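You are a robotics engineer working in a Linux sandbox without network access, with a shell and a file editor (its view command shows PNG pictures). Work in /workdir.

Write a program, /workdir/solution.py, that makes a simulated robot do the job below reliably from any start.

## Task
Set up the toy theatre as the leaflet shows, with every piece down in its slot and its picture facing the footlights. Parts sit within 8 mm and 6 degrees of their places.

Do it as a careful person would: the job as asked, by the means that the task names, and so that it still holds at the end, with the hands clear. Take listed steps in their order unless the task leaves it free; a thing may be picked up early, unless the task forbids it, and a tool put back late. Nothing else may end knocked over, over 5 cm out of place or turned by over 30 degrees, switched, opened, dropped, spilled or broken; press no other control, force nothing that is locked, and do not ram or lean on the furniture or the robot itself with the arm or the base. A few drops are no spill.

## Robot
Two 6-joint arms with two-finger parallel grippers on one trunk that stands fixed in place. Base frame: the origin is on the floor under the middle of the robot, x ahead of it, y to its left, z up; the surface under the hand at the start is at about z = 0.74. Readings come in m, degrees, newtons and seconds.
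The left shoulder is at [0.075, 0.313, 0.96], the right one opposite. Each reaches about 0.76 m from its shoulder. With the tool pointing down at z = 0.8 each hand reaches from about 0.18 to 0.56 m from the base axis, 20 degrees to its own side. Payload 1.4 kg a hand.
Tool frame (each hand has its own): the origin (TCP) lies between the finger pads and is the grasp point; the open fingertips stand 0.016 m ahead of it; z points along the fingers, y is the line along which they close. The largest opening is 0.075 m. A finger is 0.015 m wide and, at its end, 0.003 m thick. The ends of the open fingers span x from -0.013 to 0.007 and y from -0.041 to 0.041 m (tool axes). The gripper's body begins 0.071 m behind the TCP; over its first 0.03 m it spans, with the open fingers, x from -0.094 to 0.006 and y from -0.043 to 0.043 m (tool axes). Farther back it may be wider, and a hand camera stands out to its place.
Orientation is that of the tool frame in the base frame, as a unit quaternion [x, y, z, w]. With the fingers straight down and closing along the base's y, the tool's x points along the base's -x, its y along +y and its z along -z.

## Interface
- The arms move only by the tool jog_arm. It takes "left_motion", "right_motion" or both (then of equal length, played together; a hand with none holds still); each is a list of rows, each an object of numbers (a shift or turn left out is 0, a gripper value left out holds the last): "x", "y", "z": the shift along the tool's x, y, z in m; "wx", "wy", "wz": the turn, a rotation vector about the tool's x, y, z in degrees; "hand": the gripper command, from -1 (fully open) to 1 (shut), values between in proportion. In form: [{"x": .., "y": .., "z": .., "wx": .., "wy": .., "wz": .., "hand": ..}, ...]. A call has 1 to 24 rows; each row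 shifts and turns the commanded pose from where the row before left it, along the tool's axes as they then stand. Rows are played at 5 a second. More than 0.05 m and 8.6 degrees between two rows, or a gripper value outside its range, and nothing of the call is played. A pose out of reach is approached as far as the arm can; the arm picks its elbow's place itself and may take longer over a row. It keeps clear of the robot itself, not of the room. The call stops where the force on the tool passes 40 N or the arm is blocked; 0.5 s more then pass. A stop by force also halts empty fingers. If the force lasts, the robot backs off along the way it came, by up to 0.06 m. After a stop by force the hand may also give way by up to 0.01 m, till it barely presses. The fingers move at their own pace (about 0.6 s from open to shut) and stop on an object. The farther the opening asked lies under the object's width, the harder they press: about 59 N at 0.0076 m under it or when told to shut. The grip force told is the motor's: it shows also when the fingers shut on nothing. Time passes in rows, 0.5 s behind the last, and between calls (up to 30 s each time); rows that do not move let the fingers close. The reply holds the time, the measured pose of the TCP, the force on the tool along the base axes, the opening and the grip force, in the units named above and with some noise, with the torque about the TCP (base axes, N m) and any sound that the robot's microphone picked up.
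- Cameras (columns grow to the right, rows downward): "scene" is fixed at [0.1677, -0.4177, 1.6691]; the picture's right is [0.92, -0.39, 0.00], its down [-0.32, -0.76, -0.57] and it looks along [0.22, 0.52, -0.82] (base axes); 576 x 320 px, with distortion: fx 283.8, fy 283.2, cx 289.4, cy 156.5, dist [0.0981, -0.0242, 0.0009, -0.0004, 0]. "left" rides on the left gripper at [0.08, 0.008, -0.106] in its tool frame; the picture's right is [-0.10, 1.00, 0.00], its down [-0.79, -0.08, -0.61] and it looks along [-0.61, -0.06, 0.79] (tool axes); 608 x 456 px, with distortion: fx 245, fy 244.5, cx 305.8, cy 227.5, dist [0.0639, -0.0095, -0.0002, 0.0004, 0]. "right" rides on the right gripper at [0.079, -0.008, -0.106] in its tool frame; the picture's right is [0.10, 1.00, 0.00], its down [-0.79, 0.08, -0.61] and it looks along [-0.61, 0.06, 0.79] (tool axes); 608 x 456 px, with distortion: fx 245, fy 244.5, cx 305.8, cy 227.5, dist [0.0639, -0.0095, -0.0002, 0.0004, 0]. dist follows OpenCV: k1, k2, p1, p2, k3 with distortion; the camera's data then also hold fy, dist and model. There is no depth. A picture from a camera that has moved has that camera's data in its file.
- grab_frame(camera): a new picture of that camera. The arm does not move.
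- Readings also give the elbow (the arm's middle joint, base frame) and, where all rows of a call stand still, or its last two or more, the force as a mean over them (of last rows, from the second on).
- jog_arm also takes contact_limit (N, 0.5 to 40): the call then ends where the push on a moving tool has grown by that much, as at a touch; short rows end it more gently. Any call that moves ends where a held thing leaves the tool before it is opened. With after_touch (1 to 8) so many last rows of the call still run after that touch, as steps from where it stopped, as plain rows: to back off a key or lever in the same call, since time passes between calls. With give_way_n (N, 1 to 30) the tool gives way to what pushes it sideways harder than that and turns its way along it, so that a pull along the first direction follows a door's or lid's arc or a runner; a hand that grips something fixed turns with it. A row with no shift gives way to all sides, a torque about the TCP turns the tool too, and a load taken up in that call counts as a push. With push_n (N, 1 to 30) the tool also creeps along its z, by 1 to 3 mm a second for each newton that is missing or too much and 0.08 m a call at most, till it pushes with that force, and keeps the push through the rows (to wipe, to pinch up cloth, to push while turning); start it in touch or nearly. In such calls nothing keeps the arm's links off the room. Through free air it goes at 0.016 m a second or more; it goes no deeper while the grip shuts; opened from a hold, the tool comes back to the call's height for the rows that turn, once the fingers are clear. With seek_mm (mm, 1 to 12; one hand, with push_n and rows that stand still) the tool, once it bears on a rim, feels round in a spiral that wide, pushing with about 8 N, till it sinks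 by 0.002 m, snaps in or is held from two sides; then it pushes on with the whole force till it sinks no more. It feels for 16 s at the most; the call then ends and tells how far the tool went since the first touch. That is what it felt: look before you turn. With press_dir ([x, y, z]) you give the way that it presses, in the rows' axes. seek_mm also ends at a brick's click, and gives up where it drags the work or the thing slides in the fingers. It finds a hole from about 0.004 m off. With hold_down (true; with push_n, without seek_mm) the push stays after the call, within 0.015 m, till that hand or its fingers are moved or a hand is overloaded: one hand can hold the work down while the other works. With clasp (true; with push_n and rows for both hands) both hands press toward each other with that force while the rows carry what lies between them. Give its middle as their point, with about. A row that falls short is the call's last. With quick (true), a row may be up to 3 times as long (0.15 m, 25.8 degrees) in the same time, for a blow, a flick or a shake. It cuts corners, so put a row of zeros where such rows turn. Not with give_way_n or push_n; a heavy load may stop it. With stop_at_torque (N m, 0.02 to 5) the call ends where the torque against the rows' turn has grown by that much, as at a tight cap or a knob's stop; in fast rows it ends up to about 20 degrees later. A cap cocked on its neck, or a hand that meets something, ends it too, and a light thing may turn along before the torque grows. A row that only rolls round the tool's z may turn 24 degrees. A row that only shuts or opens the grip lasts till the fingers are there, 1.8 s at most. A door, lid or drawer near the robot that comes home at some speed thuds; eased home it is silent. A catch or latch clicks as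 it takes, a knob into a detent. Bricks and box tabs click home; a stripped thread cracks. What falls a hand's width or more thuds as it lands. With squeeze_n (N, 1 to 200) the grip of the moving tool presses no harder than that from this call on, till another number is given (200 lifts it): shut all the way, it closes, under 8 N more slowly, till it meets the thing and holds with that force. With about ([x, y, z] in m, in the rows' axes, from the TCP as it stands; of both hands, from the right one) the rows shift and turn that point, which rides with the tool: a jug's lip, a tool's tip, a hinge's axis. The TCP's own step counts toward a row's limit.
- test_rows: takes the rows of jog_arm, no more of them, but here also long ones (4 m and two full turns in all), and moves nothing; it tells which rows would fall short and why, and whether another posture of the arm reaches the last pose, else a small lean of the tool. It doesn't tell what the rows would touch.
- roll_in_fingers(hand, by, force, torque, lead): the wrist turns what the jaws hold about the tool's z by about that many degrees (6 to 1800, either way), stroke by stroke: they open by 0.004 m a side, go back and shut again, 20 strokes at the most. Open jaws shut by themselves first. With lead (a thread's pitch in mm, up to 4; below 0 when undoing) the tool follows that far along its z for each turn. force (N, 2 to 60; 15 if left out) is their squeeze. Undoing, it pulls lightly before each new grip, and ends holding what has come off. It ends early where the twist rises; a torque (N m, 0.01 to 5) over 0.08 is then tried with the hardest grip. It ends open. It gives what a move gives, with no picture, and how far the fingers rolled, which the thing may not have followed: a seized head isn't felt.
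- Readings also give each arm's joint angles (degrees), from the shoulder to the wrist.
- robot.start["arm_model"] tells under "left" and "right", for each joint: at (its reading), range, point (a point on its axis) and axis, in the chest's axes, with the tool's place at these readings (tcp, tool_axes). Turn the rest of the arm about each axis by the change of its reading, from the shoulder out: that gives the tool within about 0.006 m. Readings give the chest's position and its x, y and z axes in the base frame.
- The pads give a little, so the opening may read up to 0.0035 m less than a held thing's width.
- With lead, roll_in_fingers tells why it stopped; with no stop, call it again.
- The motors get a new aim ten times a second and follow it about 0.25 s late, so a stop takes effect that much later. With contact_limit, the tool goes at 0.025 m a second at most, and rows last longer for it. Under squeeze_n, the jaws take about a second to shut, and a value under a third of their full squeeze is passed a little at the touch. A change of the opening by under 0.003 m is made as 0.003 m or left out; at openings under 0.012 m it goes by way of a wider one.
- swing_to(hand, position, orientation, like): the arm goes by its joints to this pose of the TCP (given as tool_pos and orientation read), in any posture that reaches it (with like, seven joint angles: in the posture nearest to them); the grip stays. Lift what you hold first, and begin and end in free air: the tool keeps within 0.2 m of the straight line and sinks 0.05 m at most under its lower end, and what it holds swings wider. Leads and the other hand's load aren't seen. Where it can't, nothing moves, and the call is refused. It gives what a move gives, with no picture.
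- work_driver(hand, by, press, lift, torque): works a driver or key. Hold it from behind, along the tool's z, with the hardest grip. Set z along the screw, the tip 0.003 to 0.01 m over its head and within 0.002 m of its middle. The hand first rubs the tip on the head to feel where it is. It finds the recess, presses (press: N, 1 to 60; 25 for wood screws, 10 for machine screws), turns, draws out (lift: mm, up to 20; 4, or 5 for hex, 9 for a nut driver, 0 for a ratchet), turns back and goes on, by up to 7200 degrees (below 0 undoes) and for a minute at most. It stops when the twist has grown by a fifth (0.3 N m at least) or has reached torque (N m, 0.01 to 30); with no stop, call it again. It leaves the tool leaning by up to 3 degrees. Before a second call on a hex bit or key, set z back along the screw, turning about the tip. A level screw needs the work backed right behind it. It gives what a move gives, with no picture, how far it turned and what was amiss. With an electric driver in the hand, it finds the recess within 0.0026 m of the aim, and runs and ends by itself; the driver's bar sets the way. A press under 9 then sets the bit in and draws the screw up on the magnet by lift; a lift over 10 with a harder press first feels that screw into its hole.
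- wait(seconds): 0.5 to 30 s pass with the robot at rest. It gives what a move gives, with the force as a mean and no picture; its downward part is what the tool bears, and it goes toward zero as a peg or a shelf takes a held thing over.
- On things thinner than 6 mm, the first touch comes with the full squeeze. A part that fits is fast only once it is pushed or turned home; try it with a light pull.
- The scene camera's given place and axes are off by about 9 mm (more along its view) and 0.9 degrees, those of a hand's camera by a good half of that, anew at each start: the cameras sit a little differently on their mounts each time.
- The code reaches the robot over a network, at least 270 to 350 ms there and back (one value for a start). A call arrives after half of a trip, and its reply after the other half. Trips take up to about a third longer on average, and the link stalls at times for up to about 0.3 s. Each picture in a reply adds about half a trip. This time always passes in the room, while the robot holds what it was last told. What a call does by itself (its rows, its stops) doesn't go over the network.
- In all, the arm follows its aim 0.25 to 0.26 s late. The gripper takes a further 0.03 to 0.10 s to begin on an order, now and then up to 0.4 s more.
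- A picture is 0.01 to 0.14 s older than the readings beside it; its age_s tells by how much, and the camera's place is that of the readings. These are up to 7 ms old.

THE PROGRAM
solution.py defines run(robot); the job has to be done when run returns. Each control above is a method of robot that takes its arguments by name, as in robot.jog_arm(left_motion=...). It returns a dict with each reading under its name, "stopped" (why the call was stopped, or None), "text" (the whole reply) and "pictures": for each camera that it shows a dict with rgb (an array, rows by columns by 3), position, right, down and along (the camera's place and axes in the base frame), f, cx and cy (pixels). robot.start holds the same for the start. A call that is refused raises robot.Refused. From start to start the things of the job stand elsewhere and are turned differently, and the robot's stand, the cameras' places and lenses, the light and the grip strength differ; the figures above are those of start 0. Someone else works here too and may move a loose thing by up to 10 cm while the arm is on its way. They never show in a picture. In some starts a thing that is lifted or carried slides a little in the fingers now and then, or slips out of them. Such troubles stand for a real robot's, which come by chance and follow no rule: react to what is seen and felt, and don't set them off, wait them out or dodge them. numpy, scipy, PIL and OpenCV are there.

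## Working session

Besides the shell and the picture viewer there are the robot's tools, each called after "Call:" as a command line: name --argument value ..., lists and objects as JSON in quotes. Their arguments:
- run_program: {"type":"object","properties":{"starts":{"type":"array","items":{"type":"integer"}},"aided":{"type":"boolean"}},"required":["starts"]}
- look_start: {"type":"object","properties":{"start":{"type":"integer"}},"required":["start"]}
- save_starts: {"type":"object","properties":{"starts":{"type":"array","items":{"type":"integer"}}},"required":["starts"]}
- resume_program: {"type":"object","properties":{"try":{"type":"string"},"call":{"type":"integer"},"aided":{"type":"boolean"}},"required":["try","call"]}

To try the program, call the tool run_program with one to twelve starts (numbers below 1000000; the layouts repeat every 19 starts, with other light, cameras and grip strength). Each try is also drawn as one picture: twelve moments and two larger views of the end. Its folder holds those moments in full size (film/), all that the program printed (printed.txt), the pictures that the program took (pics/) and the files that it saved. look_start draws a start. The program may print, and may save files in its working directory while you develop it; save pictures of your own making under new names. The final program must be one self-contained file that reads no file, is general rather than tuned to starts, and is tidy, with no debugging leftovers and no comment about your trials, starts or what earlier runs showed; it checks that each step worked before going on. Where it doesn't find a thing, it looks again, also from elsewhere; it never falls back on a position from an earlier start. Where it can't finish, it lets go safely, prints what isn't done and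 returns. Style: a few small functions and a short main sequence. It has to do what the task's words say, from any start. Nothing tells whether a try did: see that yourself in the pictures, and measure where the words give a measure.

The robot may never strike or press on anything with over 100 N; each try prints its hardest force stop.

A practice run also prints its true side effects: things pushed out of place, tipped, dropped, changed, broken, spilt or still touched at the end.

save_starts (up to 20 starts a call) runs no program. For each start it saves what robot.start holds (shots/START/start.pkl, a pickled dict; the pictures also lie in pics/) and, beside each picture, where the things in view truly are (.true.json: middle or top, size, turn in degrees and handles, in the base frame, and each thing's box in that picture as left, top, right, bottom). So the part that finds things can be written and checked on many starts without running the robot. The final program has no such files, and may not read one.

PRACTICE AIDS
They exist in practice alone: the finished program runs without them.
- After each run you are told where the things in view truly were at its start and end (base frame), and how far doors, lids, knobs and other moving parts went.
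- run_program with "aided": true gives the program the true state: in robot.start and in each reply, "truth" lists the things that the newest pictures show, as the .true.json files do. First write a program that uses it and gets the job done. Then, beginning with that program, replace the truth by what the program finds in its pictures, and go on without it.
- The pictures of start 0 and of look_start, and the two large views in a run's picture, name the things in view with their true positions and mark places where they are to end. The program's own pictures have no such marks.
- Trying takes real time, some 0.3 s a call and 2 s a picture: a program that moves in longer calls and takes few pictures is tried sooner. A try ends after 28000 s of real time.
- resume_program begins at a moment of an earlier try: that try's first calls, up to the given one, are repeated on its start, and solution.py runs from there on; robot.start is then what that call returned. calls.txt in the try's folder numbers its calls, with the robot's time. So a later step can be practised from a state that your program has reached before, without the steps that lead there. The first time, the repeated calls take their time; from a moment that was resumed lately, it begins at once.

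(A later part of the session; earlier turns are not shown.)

```bash
cd /workdir && ls && wc -l src/*.py && cat src/00_head.py src/10_things.py
```

```text
an10.py
an3.py
an4.py
an5.py
an6.py
an7.py
an8.py
an9.py
ba_stage.py
base.py
build.py
camlib.py
core.py
dev.py
dev_an.py
exp1.py
exp2.py
exp3.py
exphead.py
explore1.py
explore2.py
explore3.py
fingers_fit.py
lg.py
m4.py
mock.py
mont.py
outl.py
pics
reach.py
runs
shots
solution.py
src
start0
summ.py
t_feas.py
t_fing.py
t_glob.py
t_leaf.py
t_vis1.py
tmp
viz.py
   65 src/00_head.py
  253 src/10_things.py
  115 src/20_arm.py
  151 src/30_scene.py
  244 src/40_vision.py
  110 src/50_motion.py
  161 src/60_paths.py
  224 src/70_looking.py
   39 src/80_grips.py
 1362 total
"""Sets up the toy theatre: finds the boards, then seats every part in the order of the leaflet.

Lengths are in metres and angles in radians; only the drawings of the things are in millimetres.
"""
from types import SimpleNamespace

import cv2
import numpy as np
from scipy.spatial.distance import cdist
from scipy.spatial.transform import Rotation

MM = 0.001
DEG = np.pi / 180
UP = np.array([0.0, 0.0, 1.0])
RNG = np.random.default_rng(1)


# ---------------------------------------------------------------- poses

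def rigid(shift=(0, 0, 0), turn=(0, 0, 0)):
    pose = np.eye(4)
    pose[:3, :3] = cv2.Rodrigues(np.array(turn, float))[0]
    pose[:3, 3] = shift
    return pose


def inverse(pose):
    return np.linalg.inv(pose)


def carried(pose, points):
    return points @ pose[:3, :3].T + pose[:3, 3]


def twist_between(a, b):
    """Shift and turn from pose a to pose b, in the axes of a."""
    step = inverse(a) @ b
    return np.r_[step[:3, 3], Rotation.from_matrix(step[:3, :3]).as_rotvec()]


def adjoint(pose):
    """Takes a twist in the axes of the pose to the outer axes."""
    out = np.zeros((6, 6))
    out[:3, :3] = out[3:, 3:] = pose[:3, :3]
    out[:3, 3:] = np.cross(pose[:3, 3], pose[:3, :3].T).T
    return out


def carried_twists(twists, point):
    """How a point moves with each of the twists (columns)."""
    return twists[:3] + np.cross(twists[3:].T, point).T


def norm(vectors):
    return np.sqrt((vectors * vectors).sum(-1))


def unit(vectors):
    return vectors / np.maximum(norm(vectors), 1e-12)[..., None]


def spread(shift_mm, turn_deg):
    """Standard deviations of a twist."""
    return np.r_[np.ones(3) * MM * shift_mm, np.ones(3) * DEG * turn_deg]


# ---------------------------------------------------------------- drawings of the things

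COLOURS = dict(
    outside=(0, 0, 0), unknown=(0, 0, 0), table=(198, 130, 62), pine=(200, 160, 100), pine_side=(147, 105, 60), oak=(188, 140, 86),
    oak_side=(104, 60, 28), hole=(64, 40, 20), ply=(190, 148, 90), ply_rim=(199, 158, 97), finger=(45, 42, 40),
    brass=(140, 88, 18), brass_top=(170, 135, 45), bulb=(195, 180, 135), paper=(220, 210, 190),
    blue=(48, 68, 92), teal=(48, 94, 78), green=(73, 98, 42), olive=(102, 79, 37), brown=(130, 80, 38), bark=(73, 49, 23),
    grey=(134, 120, 96), slate=(74, 65, 49), black=(55, 37, 26), red=(133, 40, 31), gold=(176, 130, 52),
    white=(204, 190, 160), cream=(203, 180, 136), sea=(63, 89, 91), hill=(106, 110, 88), sun=(209, 173, 78),
    cloud=(212, 200, 173), haze=(187, 168, 132), mist=(159, 161, 144), air=(119, 143, 151))
BLENDING = ('haze', 'mist', 'air')
INK = {name: i for i, name in enumerate(COLOURS)}
PALETTE = np.array(list(COLOURS.values()), np.float32)
UNPAINTED = [INK[name] for name in ('table', 'pine', 'pine_side', 'oak', 'ply', 'ply_rim', 'brass', 'brass_top')]
TABLE_Z = 0.74
TAB_DEPTH = 22
SLOT_WIDTH = 5.6


def box(left, right, low, high):
    return [(left, low), (right, low), (right, high), (left, high)]


def mirrored(half):
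    return half + [(-x, y) for x, y in half[::-1] if x]


def oval(x, y, half_width, half_height):
    angles = np.arange(24) * np.pi / 12
    return list(zip(x + half_width * np.cos(angles), y + half_height * np.sin(angles)))


def waves(count, half_width, height):
    steps = np.arange(4 * count + 1)
    crest = zip(half_width * (1 - steps / (2 * count)), height - 8.5 * np.abs(np.sin(np.pi * steps / 4)))
    return [(half_width, 0), *crest, (-half_width, 0)]


def bands(*tops_and_inks):
    """Level stripes of paint, from the bottom up."""
    tops = [0, *tops_and_inks[::2]]
    return [(ink, box(-200, 200, low, high)) for low, high, ink in zip(tops, tops[1:], tops_and_inks[1::2])]


def along_lines(starts, ends, step=0.001):
    """Evenly spaced points on straight lines, and the direction of each."""
    counts = np.maximum(np.round(norm(ends - starts) / step).astype(int), 1)
    line = np.repeat(np.arange(len(starts)), counts)
    part = np.concatenate([(np.arange(n) + 0.5) / n for n in counts])
    return starts[line] + part[:, None] * (ends - starts)[line], unit(ends - starts)[line]


def outside_both(a, b):
    """Distance from a corner, given the distances from its two square sides."""
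    return np.hypot(np.maximum(a, 0), np.maximum(b, 0)) + np.minimum(np.maximum(a, b), 0)


class Shape:
    """An outline in x and y, drawn out along z from `back` to `front`, with paint on its front."""
    CELL = 0.25 * MM

    def __init__(self, outline, back, front, ground, rim, paint=()):
        self.outline = np.array(outline, float) * MM
        self.back, self.front, self.ground, self.rim = back * MM, front * MM, INK[ground], INK[rim]
        self.low = np.r_[self.outline.min(0), self.back]
        self.high = np.r_[self.outline.max(0), self.front]
        self.origin = self.low[:2] - 0.03
        self.picture = np.zeros(((self.high[:2] + 0.03 - self.origin) / self.CELL).astype(int)[::-1], np.uint8)
        self._fill(self.outline, self.ground)
        inside = (self.picture > 0).astype(np.uint8)
        patches = [np.array(patch, float) * MM for _, patch in paint]
        for (ink, _), patch in zip(paint, patches):
            self._fill(patch, INK[ink])
        self.picture *= inside
        self.field = self.CELL * (cv2.distanceTransform(1 - inside, cv2.DIST_L2, 5) - cv2.distanceTransform(inside, cv2.DIST_L2, 5))
        self.edge_points, self.edge_ways = self._edges([patch for (ink, _), patch in zip(paint, patches) if ink not in BLENDING])

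    def _fill(self, polygon, ink):
        cells = ((polygon - self.origin) / self.CELL - 0.5) * 16
        cv2.fillPoly(self.picture, [np.round(cells).astype(np.int32)], ink, shift=4)

    def _edges(self, patches):
        def at(polygon, z):
            return np.c_[polygon, np.full(len(polygon), z)]

        faces = [self.front] if self.front - self.back > 0.01 else [self.front, self.back]
        points, ways = along_lines(np.vstack([at(self.outline, z) for z in faces]), np.vstack([at(np.roll(self.outline, 1, 0), z) for z in faces]))
        for patch in patches:
            more, more_ways = along_lines(at(patch, self.front), at(np.roll(patch, 1, 0), self.front))
            keep = self.read(self.field, more) < -0.001
            points, ways = np.vstack([points, more[keep]]), np.vstack([ways, more_ways[keep]])
        _, first = np.unique(np.round(points / (0.2 * MM)), axis=0, return_index=True)
        first.sort()
        return points[first], ways[first]

    def read(self, raster, points):
        cells = ((points[..., :2] - self.origin) / self.CELL).astype(int)
        return raster[np.clip(cells[..., 1], 0, raster.shape[0] - 1), np.clip(cells[..., 0], 0, raster.shape[1] - 1)]

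    def distance(self, points):
        """How far points (own axes) are from the shape; below zero inside it."""
        near = np.clip(points[..., :2], self.origin, self.high[:2] + 0.03)
        aside = self.read(self.field, near) + 0.7 * norm(points[..., :2] - near)
        return outside_both(aside, np.maximum(points[..., 2] - self.front, self.back - points[..., 2]))

    def edges(self, eye):
        return self.edge_points, self.edge_ways

    def balls(self):
        ring = np.c_[self.outline, np.full(len(self.outline), (self.back + self.front) / 2)]
        points = along_lines(ring, np.roll(ring, 1, 0))[0][::9]
        return points, np.full(len(points), (self.front - self.back) / 2)

    def hit(self, eye, rays):
        """Where rays (own axes) first meet the shape: the multiple of each ray, and the ink there."""
        depth, ink = np.full(len(rays), np.inf), np.zeros(len(rays), int)
        rays = np.where(np.abs(rays) < 1e-9, 1e-9, rays)
        a, b = (self.low - eye) / rays, (self.high - eye) / rays
        near = np.flatnonzero(np.maximum(np.minimum(a, b).max(1), 0) <= np.maximum(a, b).min(1))
        rays = rays[near]
        start = self.outline - eye[:2]
        side = np.roll(self.outline, 1, 0) - self.outline
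        slant = rays[:, :1] * side[:, 1] - rays[:, 1:2] * side[:, 0] + 1e-15
        reach = (start[:, 0] * side[:, 1] - start[:, 1] * side[:, 0]) / slant
        part = (start[:, 0] * rays[:, 1:2] - start[:, 1] * rays[:, :1]) / slant
        z = eye[2] + reach * rays[:, 2:]
        to_rim = np.where((part >= 0) & (part <= 1) & (z >= self.back) & (z <= self.front) & (reach > 0), reach, np.inf).min(1)
        from_front = eye[2] > self.front
        to_face = ((self.front if from_front else self.back) - eye[2]) / rays[:, 2]
        face_ink = self.read(self.picture, eye + to_face[:, None] * rays)
        to_face[(face_ink == 0) | (to_face <= 0)] = np.inf
        depth[near] = np.minimum(to_rim, to_face)
        ink[near] = np.where(to_face < to_rim, face_ink if from_front else self.ground, self.rim)
        return depth, ink


class Lamp:
    """A footlight: a bulb on a barrel on a peg, all round the y axis."""
    PEG, PEG_RADIUS, BARREL, RADIUS, BULB, BULB_RADIUS = np.array([14, 3, 12.3, 9, 19, 7]) * MM
    low, high = np.array([-RADIUS, -PEG, -RADIUS]), np.array([RADIUS, BULB + BULB_RADIUS, RADIUS])

    def distances(self, points):
        out, y = np.hypot(points[..., 0], points[..., 2]), points[..., 1]
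        return np.array([outside_both(out - self.PEG_RADIUS, np.maximum(y, -self.PEG - y)),
                         outside_both(out - self.RADIUS, np.maximum(y - self.BARREL, -y)), np.hypot(out, y - self.BULB) - self.BULB_RADIUS])

    def distance(self, points):
        return self.distances(points).min(0)

    def balls(self):
        return np.outer([-11, -5, 6, 19], [0, MM, 0]), np.array([3, 3, 10, 7]) * MM

    def edges(self, eye):
        x, y, z = np.eye(3)
        side, angles = unit(np.cross(y, eye)), np.arange(25)[:, None] * np.pi / 12
        lines = [self.RADIUS * (np.cos(angles) * x + np.sin(angles) * z) + height * y for height in (0, self.BARREL)]
        lines += [self.BULB_RADIUS * (np.cos(angles) * side + np.sin(angles) * unit(np.cross(side, eye - self.BULB * y))) + self.BULB * y]
        lines += [sign * radius * side + np.outer([0, length], y) for sign in (-1, 1)
                  for radius, length in ((self.RADIUS, self.BARREL), (self.PEG_RADIUS, 2 * MM - self.PEG))]
        return along_lines(np.vstack([line[:-1] for line in lines]), np.vstack([line[1:] for line in lines]))

    def hit(self, eye, rays):
        depth, ink = np.full(len(rays), np.inf), np.zeros(len(rays), int)
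        near = np.flatnonzero((norm(np.cross(unit(rays), eye)) < 0.028) & (rays @ eye < 0))
        if len(near):
            ways, way = unit(rays[near]), np.full(len(near), norm(eye) - 0.028)
            for _ in range(24):
                points = eye + way[:, None] * ways
                distances = self.distances(points)
                way += distances.min(0)
            depth[near] = np.where(distances.min(0) < 0.1 * MM, way / norm(rays[near]), np.inf)
            ink[near] = np.select([distances.argmin(0) == 2, points[:, 1] > self.BARREL - 0.01 * MM], [INK['bulb'], INK['brass_top']], INK['brass'])
        return depth, ink


def cutout(figure, tabs, seat, stock, paint):
    """A piece of scenery. Tabs are (middle, length); seat is its place on the stage, stock its holder and place there."""
    outline = list(figure)
    for middle, length in tabs:
        tab = [(middle - length / 2, 0), (middle - length / 2, -TAB_DEPTH), (middle + length / 2, -TAB_DEPTH), (middle + length / 2, 0)]
        foot = [i for i in range(len(outline)) if outline[i - 1][1] == outline[i][1] == 0 and outline[i - 1][0] < middle < outline[i][0]]
        outline[foot[0]:foot[0]] = tab
    return SimpleNamespace(shape=Shape(outline, -2.5, 2.5, 'ply', 'ply_rim', paint), tabs=tabs, seat=seat, stock=stock)


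ARCH = mirrored([(0, 133), (46, 139), (70, 127.5), (99, 118), (99, 0), (135, 0), (135, 170), (0, 194)])
CUTOUTS = {
    'teal wave': cutout(waves(5, 66, 29), [(0, 90)], (0, -8), ('right holder', 60, -30), bands(29, 'white') + [('teal', waves(5, 66, 26.2))]),
    'blue wave': cutout(waves(4, 58, 50), [(0, 70)], (0, 60), ('left holder', 0, -30), bands(50, 'white') + [('blue', waves(4, 58, 46.8))]),
    'ship': cutout([(32, 0), (46.5, 31), (35, 31), (22, 71.5), (8.5, 87), (8.5, 98), (-9, 98), (-9, 87), (-25.5, 71.5), (-33.5, 31), (-43, 31), (-33, 0)],
                   [(0, 36)], (5, 26), ('right holder', -70.6, -30),
                   bands(8, 'blue', 19.4, 'black', 25.2, 'gold', 31, 'black', 86.7, 'cream', 98, 'red')),
    'castle': cutout(mirrored([(27.5, 0), (26, 25), (19.5, 30), (19.5, 109), (23.5, 113), (23.5, 130), (12.5, 130), (12.5, 124), (5.5, 124), (5.5, 130)]),
                     [(0, 30)], (88, 60), ('left holder', -60, 30),
                     bands(29.7, 'green', 130, 'grey') + [('black', box(-4, 4, y, y + 15)) for y in (50, 90)]),
    'lighthouse': cutout(mirrored([(27, 0), (24, 22), (16, 29.5), (12, 104), (13.7, 104), (13.7, 108), (9, 108), (9, 122), (0, 136)]),
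                         [(0, 30)], (-88, 60), ('right holder', 60, 30),
                         bands(29.5, 'slate', 46, 'white', 62, 'red', 78, 'white', 94, 'red', 104, 'white', 108, 'black', 122, 'gold', 136, 'black')),
    'tree': cutout(mirrored([(26, 0), (24, 16), (7.5, 17.5), (6.5, 36), (24, 46), (28, 78), (25, 105), (17, 130), (0, 146)]),
                   [(0, 30)], (100, -36), ('left holder', 60, 30),
                   bands(16, 'olive', 146, 'green') + [('bark', mirrored([(8, 16), (7, 36), (0, 85)]))]),
    'cliff': cutout([(27, 0), (22, 28), (12.5, 55), (14, 80), (6.5, 105), (10, 128), (-1, 139), (-27, 142), (-27, 0)],
                    [(0, 30)], (-100, -36), ('right holder', -60, 30), bands(124.3, 'brown', 142, 'green')),
    'sky': cutout(mirrored([(115, 0), (115, 160)]), [(-60, 40), (60, 40)], (0, 96), ('left holder', 0, 90),
                  bands(51.5, 'sea', 90, 'haze', 125, 'mist', 160, 'air')
                  + [('hill', [(-112, 51.5), (-14, 51.5), (-70, 70)]), ('sun', oval(35.5, 85, 14.3, 14.3))]
                  + [('cloud', oval(x, y, 35, 8)) for x, y in ((-59.5, 126.5), (-9.5, 106.5), (55.5, 136.5))]),
    'arch': cutout(ARCH, [(-116.3, 24), (116.3, 24)], (0, -72), ('right holder', 0, 90),
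                   bands(194, 'gold') + [('red', mirrored([(0, 134.3), (46, 140.5), (70, 129), (100.5, 119.3), (100.5, 0), (136, 0), (136, 165.3), (0, 189)])),
                                         ('gold', box(-140, 140, 149.5, 156.5)), ('gold', oval(0, 172, 16, 11.3)), ('blue', oval(0, 172, 11, 7))]
                   + [patch for x in (-117, 117) for patch in (('cream', box(x - 12.5, x + 12.5, 17, 132)),
                                                               ('gold', box(x - 16.5, x + 16, 7, 17)), ('gold', box(x - 16.5, x + 16, 132, 141.5)))]),
}
LAMP, LAMPS, LAMP_SEATS = Lamp(), ('first footlight', 'second footlight'), [(-60, -100), (60, -100)]


def slots(cutouts_and_places):
    return [('hole', box(x + middle - (length + 1) / 2, x + middle + (length + 1) / 2, y - SLOT_WIDTH / 2, y + SLOT_WIDTH / 2))
            for piece, (x, y) in cutouts_and_places for middle, length in piece.tabs]


def sockets(places):
    return [('hole', box(x - 3.9, x + 3.9, y - 3.9, y + 3.9)) for x, y in places]


def holder(name):
    stock = [(piece, piece.stock[1:]) for piece in CUTOUTS.values() if piece.stock[0] == name]
    return Shape(box(-137.5, 137.5, -110, 110), -32, 0, 'pine', 'pine_side', slots(stock) + sockets([(0, -85)]))


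BOARDS = {
    'stage': Shape(box(-140, 140, -117.5, 117.5), -48, 0, 'oak', 'oak_side',
                   slots((piece, piece.seat) for piece in CUTOUTS.values()) + sockets(LAMP_SEATS)),
    'left holder': holder('left holder'),
    'right holder': holder('right holder'),
    'leaflet': Shape(box(-210, 210, 0, 300), -40, 0, 'paper', 'unknown',
                     [('brown', box(93, 176, 13, 84)), ('brown', [(-188, 214), (-93, 194), (-72, 240), (-165, 252)])]),
}
SHAPES = {**BOARDS, **{name: piece.shape for name, piece in CUTOUTS.items()}, **dict.fromkeys(LAMPS, LAMP)}
STAND = Shape(box(-200, 145, -400, 400), -120, 0, 'unknown', 'unknown'), rigid((0, 0, 0.86))
POLE = Shape(box(-130, 20, -60, 60), 0, 800, 'unknown', 'unknown'), rigid((0, 0, 0.86))


def board_pose(name, x, y, turn):
    place = rigid((x, y, TABLE_Z), (0, 0, turn))
    return place @ (rigid(turn=(61.5 * DEG, 0, 0)) if name == 'leaflet' else rigid((0, 0, -BOARDS[name].back)))


def standing(x, y):
    """Pose, on a board, of a part that stands at (x, y) mm with its picture to the board's front."""
    return rigid((x * MM, y * MM, 0), (np.pi / 2, 0, 0))
```

```bash
cd /workdir && cat src/20_arm.py src/30_scene.py
```

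```text
# ---------------------------------------------------------------- the arms
# Joint angles are counted so that both arms are alike: swing, shoulder, elbow, pitch, yaw and roll.

SIDES = {'left': 1, 'right': -1}
UPPER_ARM, FOREARM, FOREARM_KINK, WRIST = 0.264, 0.2522, 13.76 * DEG, 0.074
WRIST_TO_TCP = np.array([0.0444, 0, 0.1662])
JOINT_LOW = np.array([-110, -60, 28, -88, -84, -118]) * DEG
JOINT_HIGH = np.array([110, 118, 165, 88, 84, 118]) * DEG
OPEN = 0.075
LINK_BALLS = 12


def camera_mount(side):
    sign = SIDES[side]
    return rigid((0.0795, 0.0078 * sign, -0.1057), (0, 0, (90 + 5.59 * sign) * DEG)) @ rigid(turn=(-37.76 * DEG, 0, 0))


def finger_outlines(gap):
    """The two fingers as their own camera sees them, from the inner root round the tip to the outer root."""
    one = np.array([(-46, 2, -30.4), (-18.4, 0.4, 1.4), (-5.3, 0.3, 15.6), (4.5, 0.5, 16), (6.1, 2.7, 16.1), (5.9, 7.9, -11.5), (6.7, 23.1, -50.4)])
    one = one * MM + [0, gap / 2, 0]
    return one, (one * [1, -1, 1])[::-1]


def shoulder(side):
    return np.array([0.06, 0.3 * SIDES[side], 0.96])


def arm_geometry(side, q):
    """Tool pose, and a point on and the direction of each joint's axis. Takes many postures at once."""
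    def leaning(angle):
        return ahead * np.sin(angle)[..., None] + UP * np.cos(angle)[..., None]

    swing, lift, bend, pitch, yaw, roll = np.moveaxis(q, -1, 0)
    ahead = np.stack([np.cos(swing), np.sin(swing), 0 * swing], -1)
    across = np.cross(UP, ahead)
    root = shoulder(side) + 0 * ahead
    top = root + 0.02 * ahead
    elbow = top + UPPER_ARM * leaning(lift)
    wrist = elbow + FOREARM * leaning(lift + bend - FOREARM_KINK)
    link = leaning(lift + bend + pitch)
    centre = wrist + WRIST * link
    normal = np.cross(link, across)
    z = link * np.cos(yaw)[..., None] + across * np.sin(yaw)[..., None]
    x = -normal * np.cos(roll)[..., None] + np.cross(normal, z) * np.sin(roll)[..., None]
    pose = np.zeros(swing.shape + (4, 4))
    pose[..., :3, :] = np.stack([x, np.cross(z, x), z, centre + WRIST_TO_TCP[0] * x + WRIST_TO_TCP[2] * z], -1)
    pose[..., 3, 3] = 1
    return pose, np.stack([root, top, elbow, wrist, centre, centre], -2), np.stack([UP + 0 * x, across, across, across, normal, z], -2)


def tool_pose(side, q):
    return arm_geometry(side, q)[0]


def joint_angles(side, pose):
    """The posture that brings the tool to a pose. Takes many poses at once."""
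    x, y, z, tcp = np.moveaxis(pose[..., :3, :], -1, 0)
    centre = tcp - WRIST_TO_TCP[0] * x - WRIST_TO_TCP[2] * z - shoulder(side)
    swing = np.arctan2(centre[..., 1], centre[..., 0])
    ahead = np.stack([np.cos(swing), np.sin(swing), 0 * swing], -1)
    across = np.cross(UP, ahead)
    slope = np.arctan2((z * ahead).sum(-1), z[..., 2]) % (2 * np.pi)
    normal = np.cross(ahead * np.sin(slope)[..., None] + UP * np.cos(slope)[..., None], across)
    out = norm(centre[..., :2]) - 0.02 - WRIST * np.sin(slope)
    high = centre[..., 2] - WRIST * np.cos(slope)
    fold = np.arccos(np.clip((out ** 2 + high ** 2 - UPPER_ARM ** 2 - FOREARM ** 2) / (2 * UPPER_ARM * FOREARM), -1, 1))
    lift = np.arctan2(out, high) - np.arctan2(FOREARM * np.sin(fold), UPPER_ARM + FOREARM * np.cos(fold))
    bend = fold + FOREARM_KINK
    yaw = np.arcsin(np.clip((z * across).sum(-1), -1, 1))
    roll = np.arctan2((y * normal).sum(-1), -(x * normal).sum(-1))
    return np.stack([swing, lift, bend, slope - lift - bend, yaw, roll], -1)


def joint_room(q):
    """How far a posture is from the nearest joint limit, or from having the wrist over the shoulder."""
    lift, bend, pitch = q[..., 1], q[..., 2], q[..., 3]
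    out = 0.02 + UPPER_ARM * np.sin(lift) + FOREARM * np.sin(lift + bend - FOREARM_KINK) + WRIST * np.sin(lift + bend + pitch)
    return np.minimum(np.minimum(q - JOINT_LOW, JOINT_HIGH - q).min(-1), (out - 0.07) / 0.3)


def hand_balls(gap):
    """Balls (x, y, z, radius in the tool's axes) that fill the fingers, the gripper and its camera."""
    finger = [(12, 1.5, 3.5, (3, -3, -8)), (4, 2, 4, (3, -4, -12)), (-6, 3, 5, (2, -9, -20)), (-18, 5, 7, (0, -14, -28)),
              (-33, 8, 9.5, (-2, -21, -40)), (-52, 12, 13, (-6, -26, -46, -66))]
    balls = [(x, sign * (gap / 2 / MM + y), z, r) for z, y, r, xs in finger for x in xs for sign in (-1, 1)]
    balls += [(x, y, -82, 18) for x in (-9, -32, -56, -79) for y in (-34, 0, 34)]
    balls += [(-44, 0, z, 33) for z in (-110, -140, -170)]
    balls += [(x, 0, -122, 10) for x in (0, 20, 40, 60)] + [(92, 0, -120, 22)]
    return np.array(balls) * MM


def arm_balls(side, q, gap):
    """Centres (base axes) and radii of balls that fill the hand and the arm; the hand's come first."""
    pose, joints, axes = arm_geometry(side, q)
    hand = hand_balls(gap)
    top, elbow, wrist, centre = (joints[..., i, :] for i in (1, 2, 3, 4))
    links = [(centre + 0.055 * axes[..., 4, :], 0.035), (centre + 0.08 * axes[..., 4, :], 0.035), (wrist, 0.042), (elbow, 0.05)]
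    links += [(wrist + (elbow - wrist) * t, 0.038) for t in (0.2, 0.4, 0.6, 0.8)]
    links += [(elbow + (top - elbow) * t, 0.045) for t in (0.25, 0.5, 0.75, 1)]
    in_hand = hand[:, :3] @ np.swapaxes(pose[..., :3, :3], -1, -2) + pose[..., None, :3, 3]
    return np.concatenate([in_hand, np.stack([p for p, _ in links], -2)], -2), np.r_[hand[:, 3], [r for _, r in links]]


def read_posture(side, reading):
    sign, angles = SIDES[side], np.array(reading[side + '_joint angles'])
    pose = tool_pose(side, np.array([-sign * angles[0], angles[1], angles[3], angles[4], sign * (angles[5] - 90), -sign * angles[6]]) * DEG)
    pose[:3, 3] = reading[side + '_tool_pos']
    return joint_angles(side, pose)


def camera_pose(picture):
    return rigid(picture['position'], Rotation.from_matrix(np.c_[picture['right'], picture['down'], picture['along']]).as_rotvec())


# ---------------------------------------------------------------- what is known, and how well
# One Kalman filter holds the errors of the arms, of the cameras' mounts and of every thing's pose.

class Frame:
    """A pose relative to a parent frame. Its six errors are part of the scene's state."""

    def __init__(self, scene, parent, local, deviation, shape=None, name=None):
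        self.scene, self.parent, self.local, self.shape, self.name = scene, parent, local, shape, name
        self.part = scene.add(self, deviation)

    def pose(self):
        error = self.scene.error[self.part]
        own = self.local @ rigid(error[:3], error[3:])
        return own if self.parent is None else self.parent.pose() @ own

    def twists(self):
        """How the frame moves (twist in base axes) with each of the scene's errors."""
        out = np.zeros((6, len(self.scene.error))) if self.parent is None else self.parent.twists()
        out[:, self.part] = adjoint(self.pose())
        return out

    def absorb(self, error):
        self.local = self.local @ rigid(error[:3], error[3:])

    def doubt(self, deviation, axes=None):
        """Adds doubt along and about the frame's own axes, or those of another pose."""
        root = (np.eye(6) if axes is None else adjoint(inverse(self.pose()) @ axes)) * deviation
        self.scene.covariance[self.part, self.part] += root @ root.T

    def may_have_slid(self, shift_mm, turn_deg):
        """Adds doubt about where the frame is on the table, and how it is turned."""
        self.doubt(spread([shift_mm, shift_mm, 0], [0, 0, turn_deg]), rigid(self.pose()[:3, 3]))

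    def put(self, parent, local, deviation):
        """Forgets the old pose and takes a new one."""
        self.parent, self.local = parent, local
        self.scene.covariance[self.part] = self.scene.covariance[:, self.part] = 0
        self.doubt(deviation)

    def hang_on(self, parent):
        """Keeps the pose, and what is known about it, under a new parent."""
        pose, twists = self.pose(), self.twists()
        change = np.eye(len(self.scene.error))
        change[self.part] = adjoint(inverse(pose)) @ (twists - (parent.twists() if parent else 0))
        self.scene.covariance = change @ self.scene.covariance @ change.T
        self.parent, self.local = parent, inverse(parent.pose()) @ pose if parent else pose


class Linkage:
    """The true pose of a tool. The arm's foot and joints stand off their readings by fixed amounts and by some play."""
    OFFSET = np.array([0.6, 0.7, 0.7, 2.5, 1.5, 2.5]) * DEG
    PLAY = np.array([0.15, 0.15, 0.15, 0.25, 0.2, 0.2]) * DEG

    def __init__(self, scene, side, q):
        self.scene, self.side, self.q = scene, side, q
        self.foot = Frame(scene, None, np.eye(4), spread(np.array([14, 10, 4]), 0.2))
        self.part = scene.add(self, np.r_[self.OFFSET, self.PLAY])
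        self.errors = np.zeros(12)
        scene.know(carried_twists(self.twists(), self.pose()[:3, 3]), np.zeros(3), 4 * MM)

    def offsets(self):
        errors = self.errors + self.scene.error[self.part]
        return errors[:6] + errors[6:]

    def pose(self):
        return self.foot.pose() @ tool_pose(self.side, self.q + self.offsets())

    def twists(self):
        _, points, axes = arm_geometry(self.side, self.q + self.offsets())
        out = self.foot.twists()
        out[:, self.part] = np.tile(np.c_[np.cross(points, axes), axes].T, 2)
        return out

    def absorb(self, error):
        self.errors = self.errors + error

    def went_to(self, q):
        """The farther a joint goes, the less of its former play remains."""
        way = np.abs(q - self.q)
        kept = np.exp(-(way + 0.3 * way.max()) / (8 * DEG))
        fade = np.ones(len(self.scene.error))
        play = slice(self.part.start + 6, self.part.stop)
        fade[play] = kept
        self.scene.covariance *= np.outer(fade, fade)
        self.scene.covariance[play, play] += np.diag(self.PLAY ** 2 * (1 - kept ** 2))
        self.errors[6:] *= kept
        self.q = q


class Scene:
    """All frames, and their joint uncertainty. `error` is a correction that is being tried and isn't absorbed yet."""

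    def __init__(self):
        self.frames, self.things = [], {}
        self.error, self.covariance = np.zeros(0), np.zeros((0, 0))

    def add(self, frame, deviation):
        first = len(self.error)
        self.frames.append(frame)
        self.error = np.r_[self.error, 0 * deviation]
        self.covariance = np.pad(self.covariance, (0, len(deviation)))
        self.covariance[first:, first:] = np.diag(deviation ** 2)
        return slice(first, len(self.error))

    def place(self, name, shape, parent, local, deviation):
        if name in self.things:
            self.things[name].put(parent, local, deviation)
        else:
            self.things[name] = Frame(self, parent, local, deviation, shape, name)
        return self.things[name]

    def state(self):
        return [(frame, frame.parent, frame.local) for frame in self.things.values()], len(self.frames), self.covariance.copy()

    def restore(self, state):
        """Takes back what was placed since the state was noted."""
        places, count, self.covariance = state
        self.things.clear()
        for frame, parent, local in places:
            self.things[frame.name], frame.parent, frame.local = frame, parent, local
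        self.frames, self.error = self.frames[:count], np.zeros(len(self.covariance))

    def with_riders(self, thing):
        return [thing] + [other for other in self.things.values() if other.parent is thing]

    def solve(self, slopes, misses, weights):
        """The correction that fits these measurements, taken at the present one, and the covariance that goes with it."""
        weighted = slopes.T * weights
        covariance = np.linalg.solve(np.eye(len(self.error)) + self.covariance @ (weighted @ slopes), self.covariance)
        return covariance @ (weighted @ (misses + slopes @ self.error)), (covariance + covariance.T) / 2

    def accept(self, error, covariance):
        for frame in self.frames:
            frame.absorb(error[frame.part])
        self.error, self.covariance = 0 * error, covariance

    def know(self, slopes, misses, deviation):
        self.accept(*self.solve(slopes, misses, np.ones(len(misses)) / deviation ** 2))

    def cast(self, eye, rays):
        """What rays (base axes) meet first: the multiple of each ray, and the ink there."""
        depth = (TABLE_Z - eye[2]) / np.minimum(rays[:, 2], -1e-6)
        ink = np.where(np.abs(eye[0] + depth * rays[:, 0] - 0.5) < 0.42, INK['table'], INK['unknown'])
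        for shape, pose in [(thing.shape, thing.pose()) for thing in self.things.values()] + [STAND]:
            back = inverse(pose)
            its_depth, its_ink = shape.hit(carried(back, eye), rays @ back[:3, :3].T)
            ink = np.where(its_depth < depth, its_ink, ink)
            depth = np.minimum(its_depth, depth)
        return depth, ink
```

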